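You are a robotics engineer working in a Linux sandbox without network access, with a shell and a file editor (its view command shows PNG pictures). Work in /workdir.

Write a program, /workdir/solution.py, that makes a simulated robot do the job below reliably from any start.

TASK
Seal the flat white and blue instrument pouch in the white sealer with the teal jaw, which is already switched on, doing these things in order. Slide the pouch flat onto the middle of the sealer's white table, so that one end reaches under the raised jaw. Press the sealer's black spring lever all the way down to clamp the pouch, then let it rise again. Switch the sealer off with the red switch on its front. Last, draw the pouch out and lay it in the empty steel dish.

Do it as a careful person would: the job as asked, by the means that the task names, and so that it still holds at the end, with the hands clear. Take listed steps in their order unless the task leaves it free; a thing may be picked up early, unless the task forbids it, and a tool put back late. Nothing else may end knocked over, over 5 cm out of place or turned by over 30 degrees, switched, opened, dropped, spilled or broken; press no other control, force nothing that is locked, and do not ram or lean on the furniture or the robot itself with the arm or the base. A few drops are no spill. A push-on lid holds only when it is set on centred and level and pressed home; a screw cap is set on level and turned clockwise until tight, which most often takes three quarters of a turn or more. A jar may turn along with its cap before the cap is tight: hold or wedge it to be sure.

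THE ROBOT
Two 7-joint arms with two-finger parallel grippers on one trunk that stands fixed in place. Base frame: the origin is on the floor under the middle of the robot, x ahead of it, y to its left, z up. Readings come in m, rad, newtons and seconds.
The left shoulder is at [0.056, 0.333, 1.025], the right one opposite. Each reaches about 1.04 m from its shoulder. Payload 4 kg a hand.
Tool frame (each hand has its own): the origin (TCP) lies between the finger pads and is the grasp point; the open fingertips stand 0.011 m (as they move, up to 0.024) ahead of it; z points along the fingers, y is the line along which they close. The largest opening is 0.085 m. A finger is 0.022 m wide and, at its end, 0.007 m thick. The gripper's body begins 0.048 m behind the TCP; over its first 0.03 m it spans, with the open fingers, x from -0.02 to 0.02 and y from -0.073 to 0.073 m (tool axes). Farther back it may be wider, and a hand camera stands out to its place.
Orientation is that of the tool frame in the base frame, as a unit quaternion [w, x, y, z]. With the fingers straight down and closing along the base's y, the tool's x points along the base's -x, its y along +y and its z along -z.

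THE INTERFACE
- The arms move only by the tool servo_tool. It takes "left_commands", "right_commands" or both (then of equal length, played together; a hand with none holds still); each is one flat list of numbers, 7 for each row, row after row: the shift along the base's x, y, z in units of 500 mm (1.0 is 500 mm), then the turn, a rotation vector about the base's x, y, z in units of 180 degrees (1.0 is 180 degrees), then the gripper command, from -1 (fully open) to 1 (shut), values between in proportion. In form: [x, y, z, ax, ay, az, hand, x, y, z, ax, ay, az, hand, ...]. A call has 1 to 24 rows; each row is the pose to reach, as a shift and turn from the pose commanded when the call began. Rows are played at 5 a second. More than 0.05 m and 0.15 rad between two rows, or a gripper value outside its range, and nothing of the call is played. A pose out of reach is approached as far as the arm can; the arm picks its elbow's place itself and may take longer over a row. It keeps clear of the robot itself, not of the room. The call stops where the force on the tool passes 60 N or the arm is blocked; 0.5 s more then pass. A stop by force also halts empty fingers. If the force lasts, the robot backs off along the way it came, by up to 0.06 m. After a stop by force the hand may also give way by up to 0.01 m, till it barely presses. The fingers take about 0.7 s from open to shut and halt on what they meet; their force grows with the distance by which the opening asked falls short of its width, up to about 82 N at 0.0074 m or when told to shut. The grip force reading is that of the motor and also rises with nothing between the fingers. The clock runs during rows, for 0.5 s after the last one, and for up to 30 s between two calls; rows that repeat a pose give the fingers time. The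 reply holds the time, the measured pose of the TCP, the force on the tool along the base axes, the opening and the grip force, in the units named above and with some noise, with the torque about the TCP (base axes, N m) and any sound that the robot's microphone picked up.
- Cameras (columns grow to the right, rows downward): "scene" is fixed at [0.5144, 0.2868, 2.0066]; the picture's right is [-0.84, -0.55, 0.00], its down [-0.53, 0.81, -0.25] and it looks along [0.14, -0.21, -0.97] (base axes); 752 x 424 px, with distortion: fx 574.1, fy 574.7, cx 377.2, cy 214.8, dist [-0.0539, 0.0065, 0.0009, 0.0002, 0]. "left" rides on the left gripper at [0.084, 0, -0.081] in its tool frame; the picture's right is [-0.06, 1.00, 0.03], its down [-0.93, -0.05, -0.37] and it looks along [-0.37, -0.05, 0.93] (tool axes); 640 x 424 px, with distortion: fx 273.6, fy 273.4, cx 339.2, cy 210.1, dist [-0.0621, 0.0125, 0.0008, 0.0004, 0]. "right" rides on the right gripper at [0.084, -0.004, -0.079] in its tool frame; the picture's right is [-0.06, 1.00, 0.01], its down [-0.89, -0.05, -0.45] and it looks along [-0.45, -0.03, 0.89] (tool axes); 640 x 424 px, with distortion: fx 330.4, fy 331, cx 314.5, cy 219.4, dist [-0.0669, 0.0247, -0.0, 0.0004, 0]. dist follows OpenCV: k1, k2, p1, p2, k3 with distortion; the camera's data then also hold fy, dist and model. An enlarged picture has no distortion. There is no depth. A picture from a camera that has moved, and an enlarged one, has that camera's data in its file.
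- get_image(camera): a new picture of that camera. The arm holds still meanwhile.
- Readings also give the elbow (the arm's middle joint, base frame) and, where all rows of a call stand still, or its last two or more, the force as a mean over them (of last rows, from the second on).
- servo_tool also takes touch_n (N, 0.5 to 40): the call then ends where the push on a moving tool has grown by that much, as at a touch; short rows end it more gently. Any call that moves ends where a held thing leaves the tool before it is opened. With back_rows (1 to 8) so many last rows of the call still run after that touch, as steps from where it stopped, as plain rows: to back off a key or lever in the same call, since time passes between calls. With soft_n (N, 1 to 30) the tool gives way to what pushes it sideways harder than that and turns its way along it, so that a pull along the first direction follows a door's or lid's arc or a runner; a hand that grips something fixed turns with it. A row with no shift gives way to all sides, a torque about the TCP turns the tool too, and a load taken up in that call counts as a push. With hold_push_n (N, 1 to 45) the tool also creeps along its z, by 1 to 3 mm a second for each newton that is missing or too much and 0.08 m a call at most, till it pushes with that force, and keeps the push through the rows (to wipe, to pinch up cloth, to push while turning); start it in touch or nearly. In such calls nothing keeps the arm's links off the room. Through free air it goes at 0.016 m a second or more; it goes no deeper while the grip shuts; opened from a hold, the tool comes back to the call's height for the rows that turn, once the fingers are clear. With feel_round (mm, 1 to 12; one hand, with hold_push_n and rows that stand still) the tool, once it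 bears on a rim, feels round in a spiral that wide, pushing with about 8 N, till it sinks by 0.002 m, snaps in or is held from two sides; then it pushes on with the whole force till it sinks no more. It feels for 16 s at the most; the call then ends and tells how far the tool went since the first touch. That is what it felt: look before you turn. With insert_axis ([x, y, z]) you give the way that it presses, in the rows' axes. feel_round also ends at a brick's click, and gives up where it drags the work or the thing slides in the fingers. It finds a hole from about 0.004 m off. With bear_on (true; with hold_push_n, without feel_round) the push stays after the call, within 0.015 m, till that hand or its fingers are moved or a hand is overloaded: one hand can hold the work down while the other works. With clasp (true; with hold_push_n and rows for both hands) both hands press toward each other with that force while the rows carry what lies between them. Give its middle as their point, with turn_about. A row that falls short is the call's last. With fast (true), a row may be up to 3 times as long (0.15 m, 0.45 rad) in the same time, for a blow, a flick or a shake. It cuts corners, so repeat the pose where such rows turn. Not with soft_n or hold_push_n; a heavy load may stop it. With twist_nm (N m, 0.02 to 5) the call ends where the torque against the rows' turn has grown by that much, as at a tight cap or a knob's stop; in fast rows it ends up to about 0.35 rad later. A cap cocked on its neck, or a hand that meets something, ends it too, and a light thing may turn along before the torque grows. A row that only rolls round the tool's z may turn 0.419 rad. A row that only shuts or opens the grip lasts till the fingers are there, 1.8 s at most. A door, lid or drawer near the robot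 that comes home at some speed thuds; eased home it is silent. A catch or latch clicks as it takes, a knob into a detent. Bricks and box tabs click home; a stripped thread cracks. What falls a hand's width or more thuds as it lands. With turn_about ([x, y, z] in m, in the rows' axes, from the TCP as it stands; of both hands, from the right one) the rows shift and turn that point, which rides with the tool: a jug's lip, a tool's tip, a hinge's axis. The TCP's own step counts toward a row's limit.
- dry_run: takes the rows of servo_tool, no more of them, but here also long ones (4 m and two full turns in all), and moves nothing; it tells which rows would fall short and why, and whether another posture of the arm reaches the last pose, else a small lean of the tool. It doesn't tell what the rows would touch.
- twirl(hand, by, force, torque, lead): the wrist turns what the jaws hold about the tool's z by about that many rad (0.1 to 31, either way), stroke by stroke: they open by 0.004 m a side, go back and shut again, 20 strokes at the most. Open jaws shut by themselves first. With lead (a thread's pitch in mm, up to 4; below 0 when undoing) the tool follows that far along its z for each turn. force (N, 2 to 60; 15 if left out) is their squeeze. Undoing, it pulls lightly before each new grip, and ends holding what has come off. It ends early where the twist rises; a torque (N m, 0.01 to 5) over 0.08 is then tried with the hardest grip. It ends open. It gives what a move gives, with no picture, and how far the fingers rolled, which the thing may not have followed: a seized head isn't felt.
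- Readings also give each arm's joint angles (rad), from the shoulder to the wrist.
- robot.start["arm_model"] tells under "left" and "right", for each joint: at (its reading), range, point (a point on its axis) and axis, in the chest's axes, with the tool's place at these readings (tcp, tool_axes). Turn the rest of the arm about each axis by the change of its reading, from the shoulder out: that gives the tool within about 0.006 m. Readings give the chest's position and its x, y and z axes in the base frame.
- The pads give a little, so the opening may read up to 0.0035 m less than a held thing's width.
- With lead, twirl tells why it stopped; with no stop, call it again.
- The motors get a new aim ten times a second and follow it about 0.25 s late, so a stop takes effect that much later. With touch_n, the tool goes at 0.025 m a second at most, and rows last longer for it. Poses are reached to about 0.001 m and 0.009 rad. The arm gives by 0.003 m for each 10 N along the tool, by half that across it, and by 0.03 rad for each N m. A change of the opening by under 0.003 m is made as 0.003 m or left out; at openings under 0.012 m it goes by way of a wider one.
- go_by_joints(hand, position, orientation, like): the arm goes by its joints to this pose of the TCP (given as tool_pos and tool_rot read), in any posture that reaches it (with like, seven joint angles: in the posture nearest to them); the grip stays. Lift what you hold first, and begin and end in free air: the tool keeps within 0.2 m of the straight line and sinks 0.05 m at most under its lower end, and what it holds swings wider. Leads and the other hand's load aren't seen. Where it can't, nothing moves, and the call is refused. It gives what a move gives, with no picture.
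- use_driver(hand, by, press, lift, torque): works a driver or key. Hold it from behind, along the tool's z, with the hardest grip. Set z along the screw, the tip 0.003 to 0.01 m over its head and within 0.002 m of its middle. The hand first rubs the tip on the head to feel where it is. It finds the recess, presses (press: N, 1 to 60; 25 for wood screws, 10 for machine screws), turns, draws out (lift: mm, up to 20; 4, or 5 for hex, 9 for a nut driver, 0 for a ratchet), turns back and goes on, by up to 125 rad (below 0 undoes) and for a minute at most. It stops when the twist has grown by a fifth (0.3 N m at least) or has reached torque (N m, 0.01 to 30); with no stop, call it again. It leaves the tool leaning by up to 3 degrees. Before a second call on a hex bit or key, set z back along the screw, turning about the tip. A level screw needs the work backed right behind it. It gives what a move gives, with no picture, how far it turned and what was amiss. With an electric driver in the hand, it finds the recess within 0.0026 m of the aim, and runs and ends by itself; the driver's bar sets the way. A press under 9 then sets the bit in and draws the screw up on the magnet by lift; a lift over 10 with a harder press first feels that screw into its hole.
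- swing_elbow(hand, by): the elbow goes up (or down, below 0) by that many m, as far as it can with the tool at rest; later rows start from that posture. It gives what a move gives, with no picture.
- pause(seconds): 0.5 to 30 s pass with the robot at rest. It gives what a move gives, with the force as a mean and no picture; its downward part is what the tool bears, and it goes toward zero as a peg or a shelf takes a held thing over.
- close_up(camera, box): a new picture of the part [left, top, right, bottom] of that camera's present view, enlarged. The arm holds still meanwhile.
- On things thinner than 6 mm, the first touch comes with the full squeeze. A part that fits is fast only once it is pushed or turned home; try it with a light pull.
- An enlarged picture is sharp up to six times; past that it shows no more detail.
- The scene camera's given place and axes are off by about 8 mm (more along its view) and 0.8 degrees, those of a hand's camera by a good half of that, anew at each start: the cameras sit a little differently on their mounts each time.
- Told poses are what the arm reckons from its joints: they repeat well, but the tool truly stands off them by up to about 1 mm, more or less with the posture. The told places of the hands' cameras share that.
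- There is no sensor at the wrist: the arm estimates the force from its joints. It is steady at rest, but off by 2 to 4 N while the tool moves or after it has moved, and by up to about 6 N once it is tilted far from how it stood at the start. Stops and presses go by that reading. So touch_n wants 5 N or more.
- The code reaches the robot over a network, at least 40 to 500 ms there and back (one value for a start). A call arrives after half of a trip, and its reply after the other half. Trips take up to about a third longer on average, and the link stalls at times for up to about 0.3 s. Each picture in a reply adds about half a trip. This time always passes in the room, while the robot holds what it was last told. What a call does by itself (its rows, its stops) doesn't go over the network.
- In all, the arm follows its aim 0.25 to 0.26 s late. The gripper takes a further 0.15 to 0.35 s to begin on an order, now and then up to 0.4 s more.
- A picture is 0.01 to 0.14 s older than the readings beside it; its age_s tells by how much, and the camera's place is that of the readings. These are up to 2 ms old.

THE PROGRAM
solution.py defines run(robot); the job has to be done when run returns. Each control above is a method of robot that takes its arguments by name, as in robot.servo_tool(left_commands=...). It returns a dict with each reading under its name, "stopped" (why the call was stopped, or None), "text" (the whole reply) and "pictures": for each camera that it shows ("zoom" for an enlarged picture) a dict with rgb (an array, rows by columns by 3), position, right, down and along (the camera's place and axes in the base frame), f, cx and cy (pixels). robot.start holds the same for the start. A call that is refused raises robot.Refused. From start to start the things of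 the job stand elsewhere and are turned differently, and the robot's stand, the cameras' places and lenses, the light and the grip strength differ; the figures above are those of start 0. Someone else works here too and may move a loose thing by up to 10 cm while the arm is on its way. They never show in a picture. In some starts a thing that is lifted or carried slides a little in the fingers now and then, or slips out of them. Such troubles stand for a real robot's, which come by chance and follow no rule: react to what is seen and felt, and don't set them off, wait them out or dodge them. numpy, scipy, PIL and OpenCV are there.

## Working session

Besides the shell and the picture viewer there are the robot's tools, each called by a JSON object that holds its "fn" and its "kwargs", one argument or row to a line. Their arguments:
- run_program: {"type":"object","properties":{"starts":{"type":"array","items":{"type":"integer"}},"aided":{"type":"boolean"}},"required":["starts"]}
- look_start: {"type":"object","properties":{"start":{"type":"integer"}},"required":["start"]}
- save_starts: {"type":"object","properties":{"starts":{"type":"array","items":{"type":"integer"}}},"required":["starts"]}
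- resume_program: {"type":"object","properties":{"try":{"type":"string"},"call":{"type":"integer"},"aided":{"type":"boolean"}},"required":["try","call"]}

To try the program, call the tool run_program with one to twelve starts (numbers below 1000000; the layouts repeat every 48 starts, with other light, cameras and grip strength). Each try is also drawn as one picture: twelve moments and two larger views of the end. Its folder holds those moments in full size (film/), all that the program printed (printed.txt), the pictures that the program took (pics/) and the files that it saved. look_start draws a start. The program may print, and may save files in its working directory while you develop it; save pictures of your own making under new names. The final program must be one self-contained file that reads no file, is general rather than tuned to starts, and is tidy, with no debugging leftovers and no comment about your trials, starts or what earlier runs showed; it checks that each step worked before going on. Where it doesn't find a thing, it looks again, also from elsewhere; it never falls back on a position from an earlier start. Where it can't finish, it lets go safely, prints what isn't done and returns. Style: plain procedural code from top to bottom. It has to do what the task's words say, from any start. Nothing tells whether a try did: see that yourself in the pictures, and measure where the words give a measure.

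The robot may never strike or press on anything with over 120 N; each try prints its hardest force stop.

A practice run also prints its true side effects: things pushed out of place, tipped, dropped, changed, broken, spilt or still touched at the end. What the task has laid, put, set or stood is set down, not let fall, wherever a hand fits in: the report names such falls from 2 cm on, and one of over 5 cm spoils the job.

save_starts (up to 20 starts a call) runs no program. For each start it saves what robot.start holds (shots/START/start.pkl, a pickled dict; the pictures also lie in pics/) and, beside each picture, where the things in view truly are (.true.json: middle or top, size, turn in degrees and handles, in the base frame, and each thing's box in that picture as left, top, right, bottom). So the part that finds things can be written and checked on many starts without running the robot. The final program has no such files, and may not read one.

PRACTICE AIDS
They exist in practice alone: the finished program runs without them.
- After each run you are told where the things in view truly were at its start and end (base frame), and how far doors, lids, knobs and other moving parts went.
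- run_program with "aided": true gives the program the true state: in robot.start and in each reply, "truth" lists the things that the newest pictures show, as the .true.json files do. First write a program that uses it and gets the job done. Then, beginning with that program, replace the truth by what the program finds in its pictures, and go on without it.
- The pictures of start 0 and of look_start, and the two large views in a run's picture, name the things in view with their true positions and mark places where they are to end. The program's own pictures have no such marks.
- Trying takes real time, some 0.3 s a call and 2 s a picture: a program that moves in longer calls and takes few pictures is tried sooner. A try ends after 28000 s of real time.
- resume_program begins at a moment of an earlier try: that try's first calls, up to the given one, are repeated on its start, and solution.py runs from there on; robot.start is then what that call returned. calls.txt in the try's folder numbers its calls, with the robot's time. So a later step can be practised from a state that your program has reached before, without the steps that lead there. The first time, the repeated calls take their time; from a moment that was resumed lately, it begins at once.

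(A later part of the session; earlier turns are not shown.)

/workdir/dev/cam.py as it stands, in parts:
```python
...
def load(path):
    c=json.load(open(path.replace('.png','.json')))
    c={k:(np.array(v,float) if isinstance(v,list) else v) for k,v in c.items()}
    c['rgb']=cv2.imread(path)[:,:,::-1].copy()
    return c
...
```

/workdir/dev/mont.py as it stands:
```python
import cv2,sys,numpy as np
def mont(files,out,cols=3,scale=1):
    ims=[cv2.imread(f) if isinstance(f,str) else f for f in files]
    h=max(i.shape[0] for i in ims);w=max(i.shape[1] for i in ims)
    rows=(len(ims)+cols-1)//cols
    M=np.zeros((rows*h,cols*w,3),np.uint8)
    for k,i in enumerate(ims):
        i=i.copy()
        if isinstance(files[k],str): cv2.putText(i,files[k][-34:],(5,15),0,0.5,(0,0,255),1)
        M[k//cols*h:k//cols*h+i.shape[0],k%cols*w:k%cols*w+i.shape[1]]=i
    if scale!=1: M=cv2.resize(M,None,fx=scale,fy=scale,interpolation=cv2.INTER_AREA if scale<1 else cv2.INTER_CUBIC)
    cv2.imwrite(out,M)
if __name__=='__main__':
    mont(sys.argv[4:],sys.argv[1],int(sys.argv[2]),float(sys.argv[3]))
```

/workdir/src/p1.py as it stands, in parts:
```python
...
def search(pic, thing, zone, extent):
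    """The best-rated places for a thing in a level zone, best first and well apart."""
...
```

```bash
cd /workdir; cat -n src/p3.py | sed -n 420,570p; cat src/x4.py; cat dev/res.py; ls runs | tail -30; ls dev
```

```text
   420	        transfer(job, table_station(job))
   421	    slide(job, job.sealer, 0.005, 6 * DEG)
   422	
   423	
   424	def lever_pose(sealer, angle):
   425	    """The shut fingers lying across the lever's bar."""
   426	    rotation = frame(sealer[3], 30 * DEG)
   427	    return at(sealer, LEVER_PIVOT + Rot.from_euler('y', -angle).apply(LEVER_ARM)) + rotation.apply([0.022, 0, 0]), rotation
   428	
   429	
   430	def lever_angle(job):
   431	    position, rotation = pose_of(job, 'left')
   432	    arm = within(job.sealer, position - rotation.apply([0.022, 0, 0])) - LEVER_PIVOT
   433	    return np.arctan2(arm[2], arm[0]) - np.arctan2(LEVER_ARM[2], LEVER_ARM[0])
   434	
   435	
   436	def press_lever(job):
   437	    """Presses the lever till it thuds home or more force takes it no farther, and eases it up again."""
   438	    arc = [lever_pose(job.sealer, angle) for angle in np.radians([-8, 4, 10, 16])]
   439	    approach = [sealer_view(job.sealer), lever_pose(shifted(job.sealer, -0.1), -8 * DEG), arc[0]]
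   440	    engage(job, [('left', approach + arc + [lever_pose(job.sealer, LEVER_TRAVEL)])])
   441	    move(job, 'left', approach, opening=0)
   442	    servo(job, 'left', arc[1:], step=0.006)
   443	    for push in np.clip(2.5 * np.linalg.norm(job.now['left_ft_force']) + np.arange(2, 45, 6), 12, 45).tolist():
   444	        before = lever_angle(job)
   445	        blocked = servo(job, 'left', [pose_of(job, 'left')] * 20, hold_push_n=push,
   446	                        insert_axis=frame(job.sealer[3], 100 * DEG).apply(UP).tolist())
   447	        angle = lever_angle(job)
   448	        stalled = push == 45 if blocked else LEVER_TRAVEL - 3 * DEG < angle < before + 0.5 * DEG
   449	        home = stalled or 'thud' in job.now['text']
   450	        if home or angle > LEVER_TRAVEL + 6 * DEG:
   451	            break
   452	    servo(job, 'left', arc[::-1], step=0.006)
   453	    move(job, 'left', approach[::-1])
   454	    if not home:
   455	        raise RuntimeError('the lever did not come to its stop')
   456	
   457	
   458	def seal_pouch(job):
   459	    """Clamps the pouch, and sees afterwards that it still lies in the middle with its end under the jaw."""
   460	    insert_pouch(job)
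   461	    pouch, job.pouch = job.pouch, None
   462	    press_lever(job)
   463	    grip(job, 'left', WIDE)
   464	    pic = look(job, 'left')
   465	    sealer, share = measure(pic, SEALER, job.sealer)
   466	    if share > 0.55:
   467	        job.sealer = sealer[:5]
   468	    job.pouch = recognise(pic, POUCH, pouch, 0.13)
   469	    if job.pouch is None or not close(job.pouch, job.sealer, 0.012, 10 * DEG):
   470	        raise RuntimeError('the pouch did not stay under the jaw')
   471	
   472	
   473	def see_rocker(job):
   474	    """Where across the sealer's front the red rocker is, and how tall it looks from above: less once it is off."""
   475	    pic = look(job, 'right')
   476	    y, z = np.meshgrid(np.arange(-0.02, 0.02, 0.0005), np.arange(-0.04, 0.06, 0.0005))
   477	    red = sample(shade(pic, 'red'), project(pic, at(job.sealer, ROCKER + np.stack([0 * y, y, z], -1))))
   478	    rocker = red > max(0.4, 0.4 * red.max())
   479	    if rocker.sum() < 300 or rocker[[0, -1]].sum() > 10:
   480	        raise RuntimeError('the red switch is not in sight')
   481	    return y[rocker].mean(), np.ptp(np.percentile(z[rocker], [1, 99]))
   482	
   483	
   484	def rocker_push(sealer, aside=0.0, up=-0.0115, depth=0.02):
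   485	    """From a view of the rocker to pushing its lower end in with the right corner of the shut fingertips."""
   486	    heading = sealer[3] + 30 * DEG
   487	    return [(at(sealer, ROCKER + [-0.052, 0.01, 0.032]), frame(heading, 30 * DEG))] + [
   488	        corner_on(at(sealer, ROCKER + [ahead - 0.0035, aside + 0.005, up + more]), heading, 58 * DEG)
   489	        for ahead, more in ((-0.016, 0.001), (-0.005, 0.001), (depth, -0.001))]
   490	
   491	
   492	def switch_off(job):
   493	    """Holds the sealer down with the left hand, so that it can't slide, and tips the rocker with the right."""
   494	    path = rocker_push(job.sealer)
   495	    approach = [drawn_back(path[0], 0.06, 0.03), path[0]]
   496	    hold = tips_on(at(job.sealer, [-0.05, 0.08, 0]), job.sealer[3], 45 * DEG, 0)
   497	    park(job)
   498	    engage(job, [('right', approach + path[1:])])
   499	    go(job, 'left', drawn_back(hold, 0, 0.04), 0)
   500	    touch(job, 'left', hold, 0, 0.008)
   501	    servo(job, 'left', [drawn_back(pose_of(job, 'left'), 0.005, -0.005)] * 8,
   502	          hold_push_n=22, insert_axis=[0, 0, -1], bear_on=True)
   503	    move(job, 'right', approach, opening=0)
   504	    aside, _ = see_rocker(job)
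   505	    for up, depth in ((-0.0115, 0.007), (-0.0115, 0.013), (-0.0135, 0.015), (-0.0095, 0.02)):
   506	        path = rocker_push(job.sealer, aside, up, depth)
   507	        move(job, 'right', path[1:2], step=0.02)
   508	        servo(job, 'right', path[2:], step=0.002, touch_n=35)
   509	        move(job, 'right', path[1::-1], step=0.02)
   510	        aside, height = see_rocker(job)
   511	        if height < 0.031:
   512	            move(job, 'right', approach[:1])
   513	            park(job)
   514	            return
   515	    raise RuntimeError('the switch did not go over')
   516	
   517	
   518	def lay_in_dish(job):
   519	    """Draws the pouch out from under the jaw, lays it in the dish, and nudges it in if it rests on the rim."""
   520	    locate_pouch(job)
   521	    if not over_dish(job, job.pouch):
   522	        bring_to_edge(job)
   523	        job.dish = find(job, DISH, [counter_zone(job)])
   524	        try:
   525	            hand, _, target, side = engage(job, ways_to_dish(job))
   526	        except RuntimeError:
   527	            transfer(job, counter_station(job))
   528	            bring_to_edge(job)
   529	            hand, _, target, side = engage(job, ways_to_dish(job))
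   530	        way = carry(job, job.pouch, target, STEEP, side)
   531	        take(job, hand, side)
   532	        convey(job, way, 0.025)
   533	        let_down(job, lowering(aim_at_dish(job, target, side), side))
   534	    while not see_into_dish(job):
   535	        if not job.nudges_left:
   536	            raise RuntimeError("the pouch still rests on the dish's rim")
   537	        job.nudges_left -= 1
   538	        target = matched(np.r_[job.dish[:2], job.pouch[2], job.dish[3:]], job.pouch)
   539	        hand, style = ready_stroke(job, job.pouch, target)
   540	        drag(job, hand, stroke(job.pouch, target, *style), 4)
   541	
   542	
   543	def attempt(job, step):
   544	    """Runs a step till it has checked out, standing clear after each mishap. Returns whether it did."""
   545	    for _ in range(6):
   546	        try:
   547	            step(job)
   548	            return True
   549	        except (RuntimeError, job.robot.Refused) as trouble:
   550	            print(f'{step.__name__}: {trouble}')
   551	            stand_clear(job)
   552	    return False
   553	
   554	
   555	def run(robot):
   556	    arms = {hand: {key: np.array(value, float) for key, value in
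   557	                   dict(robot.start['arm_model'][hand], chest=robot.start['chest position']).items()} for hand in PARKED}
   558	    job = SimpleNamespace(robot=robot, now=robot.start, arms=arms, opening=dict.fromkeys(PARKED, WIDE),
   559	                          mounts=dict.fromkeys(['left', 'right', 'scene'], np.zeros(6)),
   560	                          pouch=None, pouch_scales=[], held=None, nudges_left=3)
   561	    steps = [(measure_sealer, 'measuring the sealer'), (measure_counter, 'measuring the counter'),
   562	             (seal_pouch, 'sealing the pouch'), (switch_off, 'switching the sealer off'),
   563	             (lay_in_dish, 'laying the pouch in the dish')]
   564	    while steps and attempt(job, steps[0][0]):
   565	        steps.pop(0)
   566	    stand_clear(job)
   567	    if steps:
   568	        print('Not done:', ', '.join(name for _, name in steps))

_convey = convey
_K = [0]
def convey(job, path, step):
    drop = {0.3768: 0.9, 0.3777: 1.9, 0.3283: 2.55, 0.2625: 2.8, 0.4033: 5.4, 0.3315: 6.5, 0.2984: 6.99, 0.3025: 5.2}.get(round(job.robot.start['left_tool_pos'][0], 4), 2.7)
    for pose in path:
        if _K[0] == int(drop):
            h = job.held.hand; D = dense([pose_of(job, h), pose], 0.003)
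            move(job, h, [D[int((drop % 1) * len(D))]], step=step)
            _log('DROP'); grip(job, h, WIDE); job.robot.pause(seconds=1.5); grip(job, h, 0)
        _K[0] += 1
        _convey(job, [pose], step)
import sys,glob,re
for d in sorted(glob.glob(f'/workdir/runs/{sys.argv[1]}*'),key=lambda s:int(s.split('start')[1])):
    L=open(d+'/log.txt').read().split('\n'); print('==',d[14:],L[-2][:30])
    print('  rocker',[re.sub(r'\s+',' ',l.split('ROCKER')[1]).split('] [')[0] for l in L if 'ROCKER' in l])
    print('  lever',[re.search(r'F (\[.*?\])',l).group(1).split()[-1][:-1]+('T' if 'thud' in l else '')+('B' if 'blocked' in l else '') for l in L if 'press_lever ser' in l][1:-2],
          'strokes',sum('slide/drag ser' in l for l in L)//2,'nudges',sum('lay_in_dish/drag ser' in l for l in L)//2,'refused',sum('REFUSED' in l for l in L),'dry',sum('DRY' in l for l in L),
          'mount',[l.split()[-1] for l in L if 'MOUNT' in l], 'minshare', min(float(re.search(r'share (\S+)',l).group(1)) for l in L if 'MEASURE pouch' in l))
    m=[l for l in L if 'MEASURE' in l][-4:]
    for l in m[0:1]+m[3:]: print('  ',re.sub(r'\s+',' ',l[10:]))
033_start21
033_start7
034_start17
034_start18
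034_start19
034_start22
034_start23
034_start24
035_start25
035_start26
035_start27
035_start28
035_start29
035_start30
035_start32
035_start33
035_start34
035_start35
036_start26
036_start28
036_start32
036_start35
037_start0
037_start1
037_start2
037_start3
037_start4
037_start5
037_start6
037_start8
aid0.py
aid1.py
base.py
bj.py
cam.py
f1.py
intool.py
jump.py
kin.py
lay.py
lev.sh
lg.sh
m1.py
m10.py
m11.py
m12.py
m2.py
m3.py
m4.py
m5.py
m6.py
m7.py
m8.py
m9.py
mont.py
pk.py
res.py
rl.py
sc.py
src_bak1
src_bak2
strokes.py
summ.py
t1.py
t2.py
t3.py
t4.py
vision.py
z1.py
z2.py
z3.py
z4.py
z5.py
```

```bash
cd /workdir; cat dev/rl.py; cat dev/m10.py; cat dev/m12.py; grep -n "MEASURE dish\|find" runs/037_start3/log.txt | cut -c1-220 | head -60
```

```text
import json,glob,cam,numpy as np
exec(open('/workdir/src/p1.py').read()); exec(open('/workdir/src/p2.py').read())
from mont import mont
def pics(d):
    d='/workdir/runs/'+d
    L=[json.loads(l) for l in open(d+'/pics.jsonl')]
    F=[f for f in sorted(glob.glob(d+'/pics/*.png')) if '/000_' not in f]
    for l,f in zip(L,F): l['file']=f
    return L
def pic(l): return cam.load(l['file'])
def lpose(l,h): return np.array(l['now'][h+'_tool_pos']),Rot.from_quat(np.roll(l['now'][h+'_tool_rot'],-1))
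from rl import *
import re,pickle,os
def mounts(r):
    M={'scene':np.zeros(6)}; last=None; best={}
    for l in open(f'/workdir/runs/{r}/log.txt'):
        m=re.search(r'get_image (left|right)',l)
        if m: last=m.group(1)
        if 'MOUNT' in l:
            v=[float(x) for x in re.findall(r'-?\d+\.\d*',l)]
            if v[6]>best.get(last,0): best[last]=v[6]; M[last]=np.r_[np.array(v[:3])/1000,np.array(v[3:6])*DEG]
    return M
def data(runs,key='slide'):
    out=[]
    for r in runs:
        M=mounts(r); seen=set()
        for l in pics(r):
            if l['cam']!='scene' and (key in l['where'] or 'in_dish/look' in l['where'] and l['cam']=='right'):
                t=l['truth']['instrument pouch']
                if t['tilt']>10 or tuple(t['centre']) in seen: continue
                seen.add(tuple(t['centre']))
                p=corrected(pic(l),M[l['cam']]); P=np.array(t['centre'][:2]+[t['centre'][2]-.0047,(t['yaw']+90)*DEG,1])
                g=search(p,POUCH,P,(.01,.01)); P=facing(P,g[3]); out.append((r,l['n'],l['where'],p,P,t['tilt']))
    return out
def model(sh=.0365,x0=.068,x1=.076,gy=0,gx=0,z=.001):
    B=[(x+gx*np.sign(x)*(abs(x)>.05),y+gy*(y>0)) for x,y in BLISTER]
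    return dict(POUCH,edges=outline('blue', B + [(-x, -y) for x, y in B], z)+ outline('blue', oblong(x0,x1,sh), 0.001))
if __name__=='__main__':
    D=data(['014_start0','014_start1','014_start3','014_start6','011_start31'])
    pickle.dump(D,open('/tmp/D.pkl','wb'))
    # residual per edge point
    kinds, points, ahead = [np.array(c) for c in zip(*POUCH['edges'])]
    R=[]
    for r,n,w,p,P,tl in D:
        v,k=measure(p,POUCH,P,height=.02,tilt=.2)
        print(r[4:],n,w[:26],'z %.1f pitch %.1f roll %.1f share %.2f'%((v[2]-P[2])*1000,v[5]/DEG,v[6]/DEG,k),tl) if n%2 else 0
        v,k=measure(p,POUCH,P)
        if k<.9 or tl: continue
        d=(ahead-points)*1000; nrm=np.c_[d[:,1],-d[:,0],0*d[:,0]]; s=np.arange(-.002,.00201,.0001)
        L=at(v[:5],points[:,None]+s[:,None]*nrm[:,None]); val=sample(shade(p,'blue'),project(p,L)); g=np.maximum(val[:,:-6]-val[:,6:],0)**3+1e-12
        R.append(g@s[3:-3]/g.sum(1)*1000)
    R=np.median(R,0); d=np.round((ahead-points)*1000,3); idx=np.r_[0,1+np.where(np.abs(np.diff(d,axis=0)).sum(1)>.005)[0],len(d)]
    for a,b in zip(idx,idx[1:]): print((points[a:b].mean(0)[:2]*1000).round(),R[a:b].round(2)[[0,-1]])
from m10 import *
ims=[]
for r in ['020_start7','020_start2']:
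    M=mounts(r); L=pics(r)
    E=[[float(x) for x in re.search(r'\[(.*?)\]',l).group(1).split()] for l in open(f'/workdir/runs/{r}/log.txt') if 'EDGE' in l]
    l=[l for l in L if l['where']=='survey/look' and l['cam']=='right'][0]; p=corrected(pic(l),M['right']); im=p['rgb'][:,:,::-1].copy()
    for e,c in zip(E,[(0,255,0),(0,0,255)]):
        for q in project(p,at(np.array(e),[[0,y,0] for y in np.arange(-.25,.25,.02)])): cv2.circle(im,tuple(q.astype(int).tolist()),2,c,-1)
    ims.append(im)
    ims.append([l['file'] for l in L if l['n']==(52 if '7' in r else 38)][0])
mont(ims,'/workdir/view/a.png',2)
1:1 measure_sealer/find/park ser l 2.1 [0.2892, 0.4093, 1.1506] F [-1.7, 1.8, -0.1] o 0.0851 0.0 q [-0.2, -0.2, 0.1, 1.7, 0.0, 1.6, -2.8]  
3:2 measure_sealer/find/park ser r 6.8 [0.3795, -0.3301, 1.1299] F [-0.8, 0.2, -0.2] o 0.0851 0.1 q [-1.2, 0.4, -1.7, 1.6, 0.3, 1.6, 2.7]  
4:3 measure_sealer/find/look get_image scene P [0.634, 0.341, 0.87] -83.0 0 [0.866, 0.875] D [0.582, -0.206, 0.874] 8.0
5:4 measure_sealer/find/look_closely close_up scene P [0.634, 0.341, 0.87] -83.0 0 [0.866, 0.875] D [0.582, -0.206, 0.874] 8.0
28:17 measure_counter/find/park ser l 37.7 [0.6756, 0.2229, 1.0609] F [2.8, 0.8, -0.9] o 0.0328 0.0 q [0.9, 0.4, 0.8, 2.0, 0.2, -0.0, -0.5]  
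29:18 measure_counter/find/park ser l 40.7 [0.2895, 0.4104, 1.1502] F [0.4, 0.0, -0.6] o 0.0328 0.0 q [0.9, -0.3, 0.8, 1.7, 0.2, 1.7, -0.1]  
30:19 measure_counter/find/look get_image scene P [0.634, 0.341, 0.87] -83.0 0 [0.866, 0.875] D [0.582, -0.206, 0.874] 8.0
31:20 measure_counter/find/look_closely close_up scene P [0.634, 0.341, 0.87] -83.0 0 [0.866, 0.875] D [0.582, -0.206, 0.874] 8.0
33:21 measure_counter/find/look get_image scene P [0.634, 0.341, 0.87] -83.0 0 [0.866, 0.875] D [0.582, -0.206, 0.874] 8.0
34:22 measure_counter/find/look_closely close_up scene P [0.634, 0.341, 0.87] -83.0 0 [0.866, 0.875] D [0.582, -0.206, 0.874] 8.0
35:   MEASURE dish [ 0.5896 -0.201   0.8651] hd 8.5 sc 0.991 tilt 0.0 0.0 share 1.00 err [ 7.6  5.  -0.9] 0.5
55:44 seal_pouch/insert_pouch/find/park ser r 98.5 [0.5957, 0.0037, 1.0425] F [0.7, -0.7, 0.1] o 0.0851 0.0 q [1.5, 0.6, 1.0, 1.7, 0.2, 0.4, -0.9]  
56:45 seal_pouch/insert_pouch/find/park ser r 101.8 [0.379, -0.3293, 1.1303] F [0.7, 1.0, 1.7] o 0.0851 0.1 q [1.0, -0.0, 1.0, 1.6, 0.0, 1.6, 0.0]  
57:46 seal_pouch/insert_pouch/find/look get_image scene P [0.634, 0.341, 0.87] -83.0 0 [0.866, 0.875] D [0.582, -0.206, 0.874] 8.0
58:47 seal_pouch/insert_pouch/find/look_closely close_up scene P [0.634, 0.341, 0.87] -83.0 0 [0.866, 0.875] D [0.582, -0.206, 0.874] 8.0
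59:   MEASURE dish [ 0.5896 -0.201   0.8651] hd 8.5 sc 0.991 tilt 0.0 0.0 share 1.00 err [ 7.6  5.  -0.9] 0.5
60:48 seal_pouch/insert_pouch/locate_pouch/find/look get_image scene P [0.634, 0.341, 0.87] -83.0 0 [0.866, 0.875] D [0.582, -0.206, 0.874] 8.0
61:49 seal_pouch/insert_pouch/locate_pouch/find/look_closely close_up scene P [0.634, 0.341, 0.87] -83.0 0 [0.866, 0.875] D [0.582, -0.206, 0.874] 8.0
210:157 lay_in_dish/find/park ser l 351.5 [0.6739, 0.2206, 1.0628] F [2.2, 0.9, -1.5] o 0.0851 0.1 q [0.9, 0.4, 0.8, 1.9, 0.4, 0.0, -0.7]  
211:158 lay_in_dish/find/park ser l 354.5 [0.2895, 0.4106, 1.1498] F [-0.5, 0.2, -1.0] o 0.0851 0.1 q [0.5, -0.3, 0.6, 1.7, 0.2, 1.6, 0.1]  
212:159 lay_in_dish/find/look get_image scene P [0.803, 0.226, 0.92] 2.0 0 [0.916, 0.925] D [0.582, -0.206, 0.874] 8.0
213:160 lay_in_dish/find/look_closely close_up scene P [0.803, 0.226, 0.92] 2.0 0 [0.916, 0.925] D [0.582, -0.206, 0.874] 8.0
214:   MEASURE dish [0.84   0.1622 0.8651] hd 2.9 sc 0.978 tilt 0.0 0.0 share 0.24 err [258.  368.2  -0.9] -5.1
215:162 lay_in_dish/find/go ser l 359.3 [0.4608, 0.2492, 1.1496] F [0.6, 0.0, -2.0] o 0.0851 0.1 q [0.4, -0.3, 0.0, 2.0, 0.5, 0.7, -0.7]  
216:163 lay_in_dish/find/look get_image left P [0.803, 0.226, 0.92] 2.0 0 [0.916, 0.925] D [0.582, -0.206, 0.874] 8.0
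217:164 lay_in_dish/find/look_closely close_up left P [0.803, 0.226, 0.92] 2.0 0 [0.916, 0.925] D [0.582, -0.206, 0.874] 8.0
218:   MEASURE dish [0.443  0.2042 0.8651] hd 92.3 sc 1.106 tilt 0.0 0.0 share 0.83 err [-139.   410.2   -0.9] 84.3
234:   MEASURE dish [0.5817 0.2661 0.8651] hd 161.0 sc 1.092 tilt 0.0 0.0 share 0.26 err [-3.000e-01  4.721e+02 -9.000e-01] -27.0
238:   MEASURE dish [0.5839 0.2394 0.8651] hd 161.7 sc 1.078 tilt 0.0 0.0 share 0.29 err [  1.9 445.4  -0.9] -26.3
242:   MEASURE dish [0.564  0.2136 0.8651] hd 239.3 sc 1.136 tilt 0.0 0.0 share 0.21 err [-18.  419.6  -0.9] 51.3
246:   MEASURE dish [0.3971 0.284  0.8651] hd 92.2 sc 1.033 tilt 0.0 0.0 share 0.85 err [-184.9  490.    -0.9] 84.2
250:   MEASURE dish [0.539  0.3017 0.8651] hd 91.9 sc 1.243 tilt 0.0 0.0 share 0.59 err [-43.  507.7  -0.9] 83.9
262:190 lay_in_dish/locate_pouch/find/look get_image scene P [0.804, 0.225, 0.92] 1.0 0 [0.916, 0.925] D [0.582, -0.206, 0.874] 8.0
263:191 lay_in_dish/locate_pouch/find/look_closely close_up scene P [0.804, 0.225, 0.92] 1.0 0 [0.916, 0.925] D [0.582, -0.206, 0.874] 8.0
268:195 lay_in_dish/find/park ser l 437.9 [0.6781, 0.2248, 1.0616] F [2.5, -0.2, -0.9] o 0.0851 0.0 q [0.9, 0.4, 0.8, 1.9, 0.1, 0.0, -0.4]  
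269:196 lay_in_dish/find/park ser l 440.9 [0.2899, 0.4096, 1.1499] F [-0.2, 0.4, 0.3] o 0.0851 0.0 q [0.8, -0.3, 0.8, 1.7, 0.2, 1.7, -0.1]  
270:197 lay_in_dish/find/look get_image scene P [0.804, 0.225, 0.92] 1.0 0 [0.916, 0.925] D [0.582, -0.206, 0.874] 8.0
271:198 lay_in_dish/find/look_closely close_up scene P [0.804, 0.225, 0.92] 1.0 0 [0.916, 0.925] D [0.582, -0.206, 0.874] 8.0
272:   MEASURE dish [0.8441 0.1633 0.8651] hd 3.0 sc 0.931 tilt 0.0 0.0 share 0.29 err [262.1 369.3  -0.9] -5.0
273:200 lay_in_dish/find/go ser l 446.0 [0.46, 0.2496, 1.1501] F [1.2, 0.5, -1.0] o 0.0851 0.2 q [0.7, -0.3, 0.2, 2.0, 0.6, 0.8, -0.8]  
274:201 lay_in_dish/find/look get_image left P [0.804, 0.225, 0.92] 1.0 0 [0.916, 0.925] D [0.582, -0.206, 0.874] 8.0
275:202 lay_in_dish/find/look_closely close_up left P [0.804, 0.225, 0.92] 1.0 0 [0.916, 0.925] D [0.582, -0.206, 0.874] 8.0
276:   MEASURE dish [0.4426 0.2036 0.8651] hd 92.3 sc 1.114 tilt 0.0 0.0 share 0.77 err [-139.4  409.6   -0.9] 84.3
291:   MEASURE dish [0.5725 0.2652 0.8651] hd 166.2 sc 1.120 tilt 0.0 0.0 share 0.26 err [ -9.5 471.2  -0.9] -21.8
295:   MEASURE dish [0.5754 0.2374 0.8651] hd 149.3 sc 1.110 tilt 0.0 0.0 share 0.23 err [ -6.6 443.4  -0.9] -38.7
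299:   MEASURE dish [0.5639 0.2165 0.8651] hd 239.0 sc 1.045 tilt 0.0 0.0 share 0.22 err [-18.1 422.5  -0.9] 51.0
303:   MEASURE dish [0.3973 0.2832 0.8651] hd 92.2 sc 1.035 tilt 0.0 0.0 share 0.85 err [-184.7  489.2   -0.9] 84.2
307:   MEASURE dish [0.3387 0.3447 0.8651] hd 92.2 sc 1.036 tilt 0.0 0.0 share 0.65 err [-243.3  550.7   -0.9] 84.2
311:   MEASURE dish [0.3623 0.2805 0.8651] hd 92.4 sc 0.960 tilt 0.0 0.0 share 0.32 err [-219.7  486.5   -0.9] 84.4
323:229 lay_in_dish/locate_pouch/find/look get_image scene P [0.805, 0.225, 0.92] 1.0 0 [0.916, 0.925] D [0.582, -0.206, 0.874] 8.0
324:230 lay_in_dish/locate_pouch/find/look_closely close_up scene P [0.805, 0.225, 0.92] 1.0 0 [0.916, 0.925] D [0.582, -0.206, 0.874] 8.0
329:234 lay_in_dish/find/park ser l 513.2 [0.6777, 0.2252, 1.0613] F [3.2, 0.0, -2.2] o 0.0851 0.0 q [0.8, 0.4, 0.7, 1.9, -0.3, 0.0, 0.0]  
330:235 lay_in_dish/find/park ser l 516.4 [0.2906, 0.4105, 1.1501] F [0.0, 0.8, -3.0] o 0.0851 0.1 q [1.1, -0.5, 0.9, 1.7, 0.3, 1.7, -0.3]  
331:236 lay_in_dish/find/look get_image scene P [0.805, 0.225, 0.92] 1.0 0 [0.916, 0.925] D [0.582, -0.206, 0.874] 8.0
332:237 lay_in_dish/find/look_closely close_up scene P [0.805, 0.225, 0.92] 1.0 0 [0.916, 0.925] D [0.582, -0.206, 0.874] 8.0
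333:   MEASURE dish [0.8442 0.1633 0.8651] hd 3.1 sc 0.931 tilt 0.0 0.0 share 0.28 err [262.2 369.3  -0.9] -4.9
334:239 lay_in_dish/find/go ser l 521.2 [0.4605, 0.2497, 1.1499] F [1.3, 0.2, -1.4] o 0.0851 0.2 q [1.0, -0.3, 0.4, 2.0, 0.7, 0.8, -0.9]  
335:240 lay_in_dish/find/look get_image left P [0.805, 0.225, 0.92] 1.0 0 [0.916, 0.925] D [0.582, -0.206, 0.874] 8.0
336:241 lay_in_dish/find/look_closely close_up left P [0.805, 0.225, 0.92] 1.0 0 [0.916, 0.925] D [0.582, -0.206, 0.874] 8.0
337:   MEASURE dish [0.443  0.2035 0.8651] hd 92.4 sc 1.110 tilt 0.0 0.0 share 0.78 err [-139.   409.5   -0.9] 84.4
```

```bash
cd /workdir; ls runs/037_start8 runs/037_start8/pics runs/037_start8/film; sed -n '/^70 /,/^84 /p' runs/037_start8/log.txt | cut -c1-230; cat runs/037_start8/printed.txt
```

```text
runs/037_start8:
calls.txt
film
film.png
log.txt
pics
pics.jsonl
printed.txt
solution.py

runs/037_start8/film:
00_0s.png
01_25s.png
02_45s.png
03_69s.png
04_88s.png
05_111s.png
06_143s.png
07_165s.png
08_194s.png
09_210s.png
10_227s.png
11_255s.png

runs/037_start8/pics:
000_left.json
000_left.png
000_right.json
000_right.png
000_scene.json
000_scene.png
004_scene.json
004_scene.png
005_zoom.json
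005_zoom.png
010_left.json
010_left.png
021_scene.json
021_scene.png
022_zoom.json
022_zoom.png
023_scene.json
023_scene.png
024_zoom.json
024_zoom.png
048_scene.json
048_scene.png
049_zoom.json
049_zoom.png
050_scene.json
050_scene.png
051_zoom.json
051_zoom.png
077_right.json
077_right.png
081_scene.json
081_scene.png
082_zoom.json
082_zoom.png
083_scene.json
083_scene.png
084_zoom.json
084_zoom.png
087_left.json
087_left.png
091_left.json
091_left.png
095_left.json
095_left.png
102_scene.json
102_scene.png
103_zoom.json
103_zoom.png
104_scene.json
104_scene.png
105_zoom.json
105_zoom.png
112_scene.json
112_scene.png
113_zoom.json
113_zoom.png
114_scene.json
114_scene.png
115_zoom.json
115_zoom.png
123_scene.json
123_scene.png
124_zoom.json
124_zoom.png
125_scene.json
125_scene.png
126_zoom.json
126_zoom.png
134_scene.json
134_scene.png
135_zoom.json
135_zoom.png
136_scene.json
136_scene.png
137_zoom.json
137_zoom.png
145_scene.json
145_scene.png
146_zoom.json
146_zoom.png
147_scene.json
147_scene.png
148_zoom.json
148_zoom.png
70 seal_pouch/insert_pouch/bring_to_edge/slide/drag/touch ser l 167.8 [0.6833, 0.3112, 0.8807] F [3.0, 0.4, 2.6] o 0.0332 0.1 q [0.1, 0.9, 0.1, 1.0, -0.1, 1.2, 1.2]  stopped in row 11 (left hand): the force on the tool changed by 
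71 seal_pouch/insert_pouch/bring_to_edge/slide/drag/look get_image left P [0.652, 0.407, 0.862] 114.0 0 [0.857, 0.866] D [0.654, -0.303, 0.865] 148.0
   MEASURE pouch [0.6788 0.3198 0.8572] hd 120.3 sc 1.009 tilt 0.0 0.0 share 0.25 err [ 26.8 -87.2   0.2] 6.3
72 seal_pouch/insert_pouch/bring_to_edge/slide/drag ser l 169.3 [0.6828, 0.3109, 0.9019] F [3.9, 1.2, -1.4] o 0.0332 0.0 q [0.1, 0.9, 0.1, 1.0, -0.1, 1.3, 1.2]  
74 seal_pouch/insert_pouch/bring_to_edge/slide/ready_stroke ser l 171.3 [0.6825, 0.3112, 0.9543] F [4.1, -1.4, 1.2] o 0.0848 0.0 q [0.1, 0.8, 0.1, 0.9, -0.1, 1.4, 1.2]  
75 seal_pouch/insert_pouch/bring_to_edge/slide/look get_image left P [0.652, 0.407, 0.862] 114.0 0 [0.857, 0.866] D [0.654, -0.303, 0.865] 148.0
   MEASURE pouch [0.6525 0.4071 0.8572] hd 113.8 sc 1.004 tilt 0.0 0.0 share 0.99 err [0.5 0.1 0.2] -0.2
77 seal_pouch/insert_pouch/bring_to_edge/slide/ready_stroke ser l 174.0 [0.6574, 0.3838, 0.954] F [11.6, -26.3, -0.2] o 0.0853 0.3 q [-0.1, 0.8, 0.1, 1.0, -0.0, 1.4, 1.4]  
78 seal_pouch/insert_pouch/bring_to_edge/slide/ready_stroke ser l 175.5 [0.6579, 0.3802, 0.956] F [6.1, -0.4, 0.4] o 0.0848 0.0 q [-0.1, 0.8, 0.0, 1.0, -0.1, 1.4, 1.3]  stopped in row 1 (left hand): the arm was blocked (hand on so
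79 stand_clear/park ser l 176.9 [0.6576, 0.3792, 1.0715] F [4.1, -3.3, -0.6] o 0.0848 0.0 q [-0.1, 0.8, 0.0, 0.7, -0.1, 1.7, 1.3]  
80 stand_clear/park ser l 179.7 [0.2894, 0.4114, 1.1481] F [5.3, -0.6, -2.1] o 0.0848 0.0 q [-0.2, -0.2, 0.1, 1.7, 0.0, 1.6, 1.5]  
81 seal_pouch/insert_pouch/find/look get_image scene P [0.652, 0.407, 0.862] 114.0 0 [0.857, 0.866] D [0.654, -0.303, 0.865] 148.0
82 seal_pouch/insert_pouch/find/look_closely close_up scene P [0.652, 0.407, 0.862] 114.0 0 [0.857, 0.866] D [0.654, -0.303, 0.865] 148.0
   MEASURE dish [ 0.6469 -0.2951  0.8572] hd 149.2 sc 0.996 tilt 0.0 0.0 share 0.92 err [-7.1  7.9  0.2] 1.2
83 seal_pouch/insert_pouch/locate_pouch/find/look get_image scene P [0.652, 0.407, 0.862] 114.0 0 [0.857, 0.866] D [0.654, -0.303, 0.865] 148.0
84 seal_pouch/insert_pouch/locate_pouch/find/look_closely close_up scene P [0.652, 0.407, 0.862] 114.0 0 [0.857, 0.866] D [0.654, -0.303, 0.865] 148.0
measure_counter: the touches on the counter's edge are not in line
seal_pouch: the left hand was stopped (stopped in row 1 (left hand): the arm was blocked (hand on something outside); the commanded pose is now the measured one)
seal_pouch: the left hand was stopped (stopped in row 1 (left hand): the arm was blocked (hand on something outside); the commanded pose is now the measured one)
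seal_pouch: the left hand was stopped (stopped in row 1 (left hand): the arm was blocked; the commanded pose is now the measured one)
seal_pouch: the left hand was stopped (stopped in row 1 (left hand): the arm was blocked (hand on something outside); the commanded pose is now the measured one)
seal_pouch: the left hand was stopped (stopped in row 1 (left hand): the arm was blocked (hand on something outside); the commanded pose is now the measured one)
seal_pouch: the left hand was stopped (stopped in row 1 (left hand): the arm was blocked (hand on something outside); the commanded pose is now the measured one)
Not done: sealing the pouch, switching the sealer off, laying the pouch in the dish
```

```bash
cd /workdir/dev; python3 -c "
from mont import mont
d='/workdir/runs/037_start8/'
mont([d+'film/07_165s.png',d+'film/09_210s.png',d+'pics/095_left.png',d+'pics/102_scene.png'],'/workdir/view/a.png',2)
"; cat lay.py | head -40; ls ../shots | head -60
```

```text
from vision import *
import cam,pickle
from mont import mont
ims=[]
for s in range(36):
    st=pickle.load(open(f'/workdir/shots/{s}/start.pkl','rb')); pic=st['pictures']['scene']
    im=cam.ortho(pic,np.array([0,0,0.86]),np.array([0,-1.,0]),np.array([-1.,0,0]),(-0.65,0.6),(-1.1,-0.35),0.004)[:,:,::-1].copy()
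    cv2.putText(im,str(s)+' '+str(pic['position'].round(2).tolist()),(5,180),0,0.5,(0,255,255),1)
    ims.append(im)
mont(ims,'/workdir/view/a.png',6)
0
1
10
11
12
13
14
15
16
17
18
19
2
20
21
22
23
24
25
26
27
28
29
3
30
31
32
33
34
35
4
5
6
7
8
9
```

View /workdir/view/a.png

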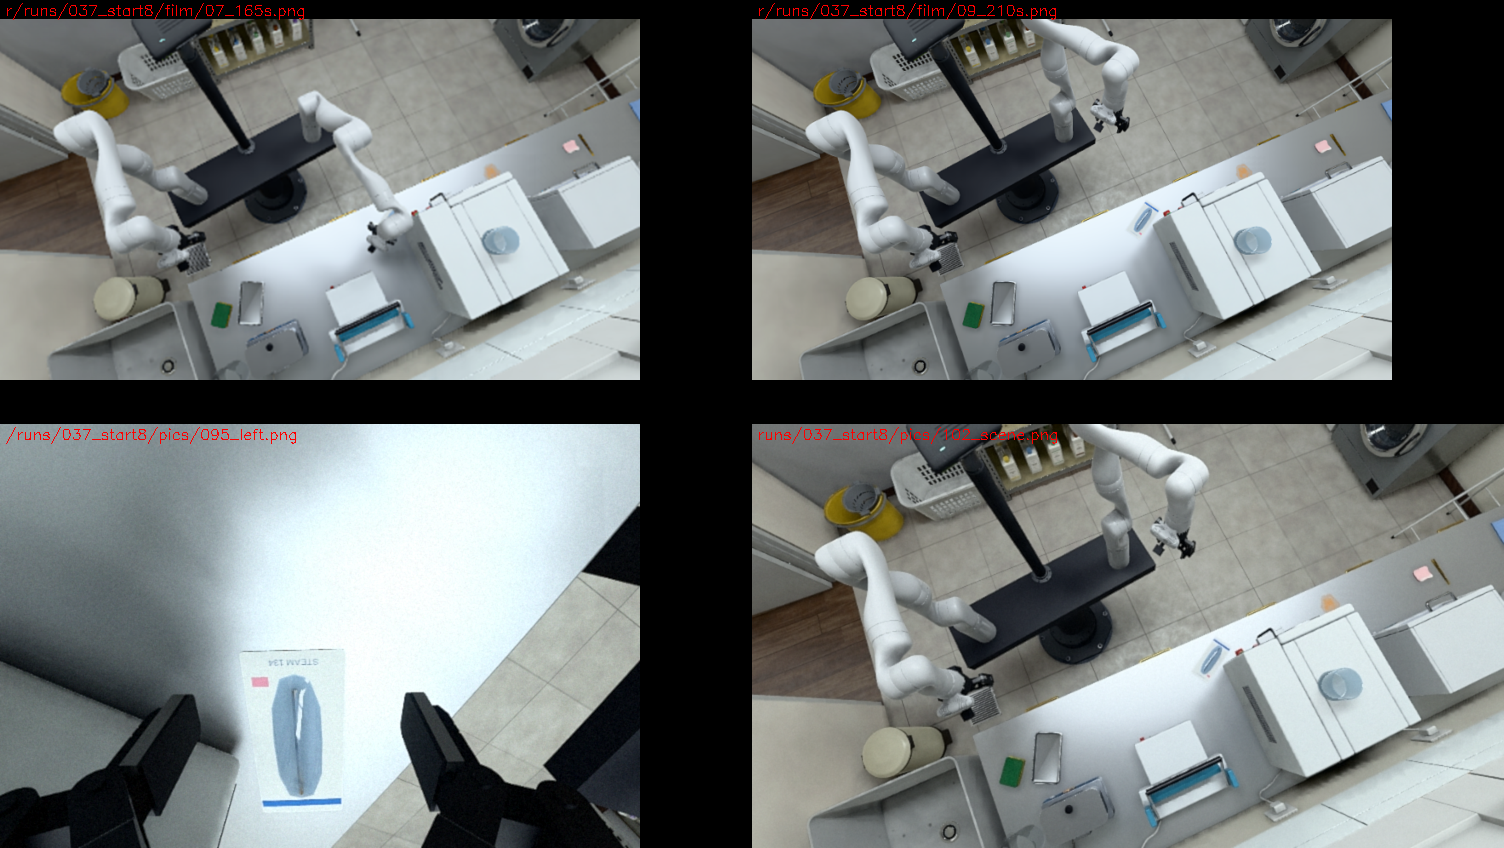

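```bash
cd /workdir; python3 - <<'E'
import json,glob,re,numpy as np
for s in range(36):
    f=sorted(glob.glob(f'shots/{s}/pics/*scene.true.json'))[0]
    T=json.load(open(f)); T=T if isinstance(T,list) else T.get('things') or T.get('truth')
    D={t['name']:t for t in T}
    if s==0: print(list(D))
    se=D['sealer table']; c=se.get('top') or se['centre']; p=D.get('instrument pouch'); d=D.get('instrument dish')
    e=None
    for l in sorted(glob.glob(f'runs/*_start{s}/log.txt')):
        for x in open(l):
            if 'EDGE' in x: e=[float(v) for v in re.search(r'\[(.*?)\]',x).group(1).split()]
    h=e[3] if e else 0
    def rel(q): 
        v=np.array(q[:2])-c[:2]; return '(%.2f %.2f)'%((np.array(q[:2])-(e[:2] if e else [0.5,0]))@[np.cos(h),np.sin(h)], v@[-np.sin(h),np.cos(h)])
    print(s,'sealer',np.round(c[:2],2),'edge hd %.0f'%np.degrees(h) if e else '-','pouch',p and rel(p['centre']),p and np.round(p['centre'][1],2),p and (p['yaw']+90)%180,'dish',d and rel(d['centre']),d and np.round(d['centre'][1],2))
E
```

```text
['instrument pouch', 'sealer table', 'sealer lever', 'pouch sealer power switch', 'instrument dish', 'autoclave start button', 'autoclave power switch', 'autoclave vent valve']
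0 sealer [0.84 0.28] edge hd 5 pouch (0.05 -0.00) 0.25 100.0 dish (0.08 -0.48) -0.22
1 sealer [0.84 0.12] edge hd -2 pouch (0.12 0.16) 0.29 14.0 dish (0.05 -0.28) -0.15
2 sealer [0.85 0.21] edge hd -3 pouch (0.07 -0.07) 0.16 10.0 dish (0.10 -0.27) -0.05
3 sealer [0.86 0.23] edge hd 3 pouch (0.15 0.12) 0.34 97.0 dish (0.07 -0.42) -0.21
4 sealer [0.86 0.17] edge hd -2 pouch (0.10 -0.20) -0.02 164.0 dish (0.14 -0.39) -0.21
5 sealer [0.82 0.14] edge hd 7 pouch (0.10 0.03) 0.14 178.0 dish (0.08 -0.21) -0.11
6 sealer [0.86 0.27] edge hd 6 pouch (0.08 -0.12) 0.13 59.0 dish (0.08 -0.38) -0.14
7 sealer [0.85 0.15] edge hd 0 pouch (0.07 0.04) 0.2 41.0 dish (0.08 -0.25) -0.09
8 sealer [0.89 0.09] edge hd -7 pouch (0.14 0.20) 0.31 113.0 dish (0.19 -0.42) -0.3
9 sealer [0.87 0.2 ] edge hd 1 pouch (0.07 -0.16) 0.04 177.0 dish (0.19 -0.32) -0.12
10 sealer [0.87 0.19] edge hd 3 pouch (0.15 0.18) 0.36 17.0 dish (0.10 -0.34) -0.16
11 sealer [0.83 0.16] edge hd 2 pouch (0.20 0.11) 0.26 92.0 dish (0.13 -0.22) -0.07
12 sealer [0.88 0.05] edge hd -7 pouch (0.13 0.21) 0.29 116.0 dish (0.15 -0.35) -0.27
13 sealer [0.87 0.23] edge hd 2 pouch (0.18 0.12) 0.35 49.0 dish (0.18 -0.38) -0.15
14 sealer [0.81 0.25] edge hd 6 pouch (0.07 0.08) 0.3 119.0 dish (0.08 -0.42) -0.2
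15 sealer [0.86 0.21] edge hd 1 pouch (0.16 -0.02) 0.19 164.0 dish (0.12 -0.36) -0.16
16 sealer [0.83 0.22] edge hd 1 pouch (0.13 -0.13) 0.08 110.0 dish (0.13 -0.40) -0.19
17 sealer [0.86 0.14] edge hd -4 pouch (0.07 0.06) 0.22 123.0 dish (0.23 -0.30) -0.15
18 sealer [0.91 0.14] edge hd -6 pouch (0.12 -0.12) 0.04 17.0 dish (0.14 -0.32) -0.15
19 sealer [0.86 0.23] edge hd 5 pouch (0.10 0.03) 0.23 53.0 dish (0.14 -0.27) -0.06
20 sealer [0.84 0.26] edge hd 4 pouch (0.06 0.02) 0.26 150.0 dish (0.23 -0.31) -0.06
21 sealer [0.9  0.06] edge hd -4 pouch (0.19 0.21) 0.28 83.0 dish (0.20 -0.31) -0.23
22 sealer [0.83 0.1 ] edge hd -4 pouch (0.08 0.01) 0.12 58.0 dish (0.14 -0.34) -0.24
23 sealer [0.86 0.16] edge hd -2 pouch (0.14 0.02) 0.18 41.0 dish (0.17 -0.33) -0.17
24 sealer [0.87 0.08] edge hd -5 pouch (0.08 0.08) 0.19 18.0 dish (0.20 -0.35) -0.24
25 sealer [0.88 0.12] edge hd -7 pouch (0.11 0.07) 0.21 95.0 dish (0.14 -0.30) -0.15
26 sealer [0.84 0.21] edge hd -1 pouch (0.10 0.14) 0.36 49.0 dish (0.18 -0.36) -0.14
27 sealer [0.89 0.13] edge hd -6 pouch (0.15 -0.14) 0.01 34.0 dish (0.15 -0.34) -0.19
28 sealer [0.88 0.14] edge hd -2 pouch (0.06 -0.03) 0.13 8.0 dish (0.17 -0.31) -0.16
29 sealer [0.83 0.2 ] edge hd 5 pouch (0.12 0.08) 0.26 100.0 dish (0.18 -0.29) -0.1
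30 sealer [0.83 0.21] edge hd 1 pouch (0.14 -0.09) 0.12 26.0 dish (0.20 -0.40) -0.19
31 sealer [0.82 0.23] edge hd -1 pouch (0.12 -0.29) -0.06 52.0 dish (0.08 -0.61) -0.38
32 sealer [0.85 0.25] edge hd 3 pouch (0.12 0.19) 0.42 43.0 dish (0.12 -0.40) -0.16
33 sealer [0.84 0.28] edge hd 4 pouch (0.06 -0.10) 0.16 159.0 dish (0.15 -0.36) -0.1
34 sealer [0.9  0.09] edge hd -3 pouch (0.19 0.07) 0.17 100.0 dish (0.09 -0.15) -0.04
35 sealer [0.86 0.19] edge hd 2 pouch (0.12 -0.15) 0.04 84.0 dish (0.08 -0.41) -0.23
```

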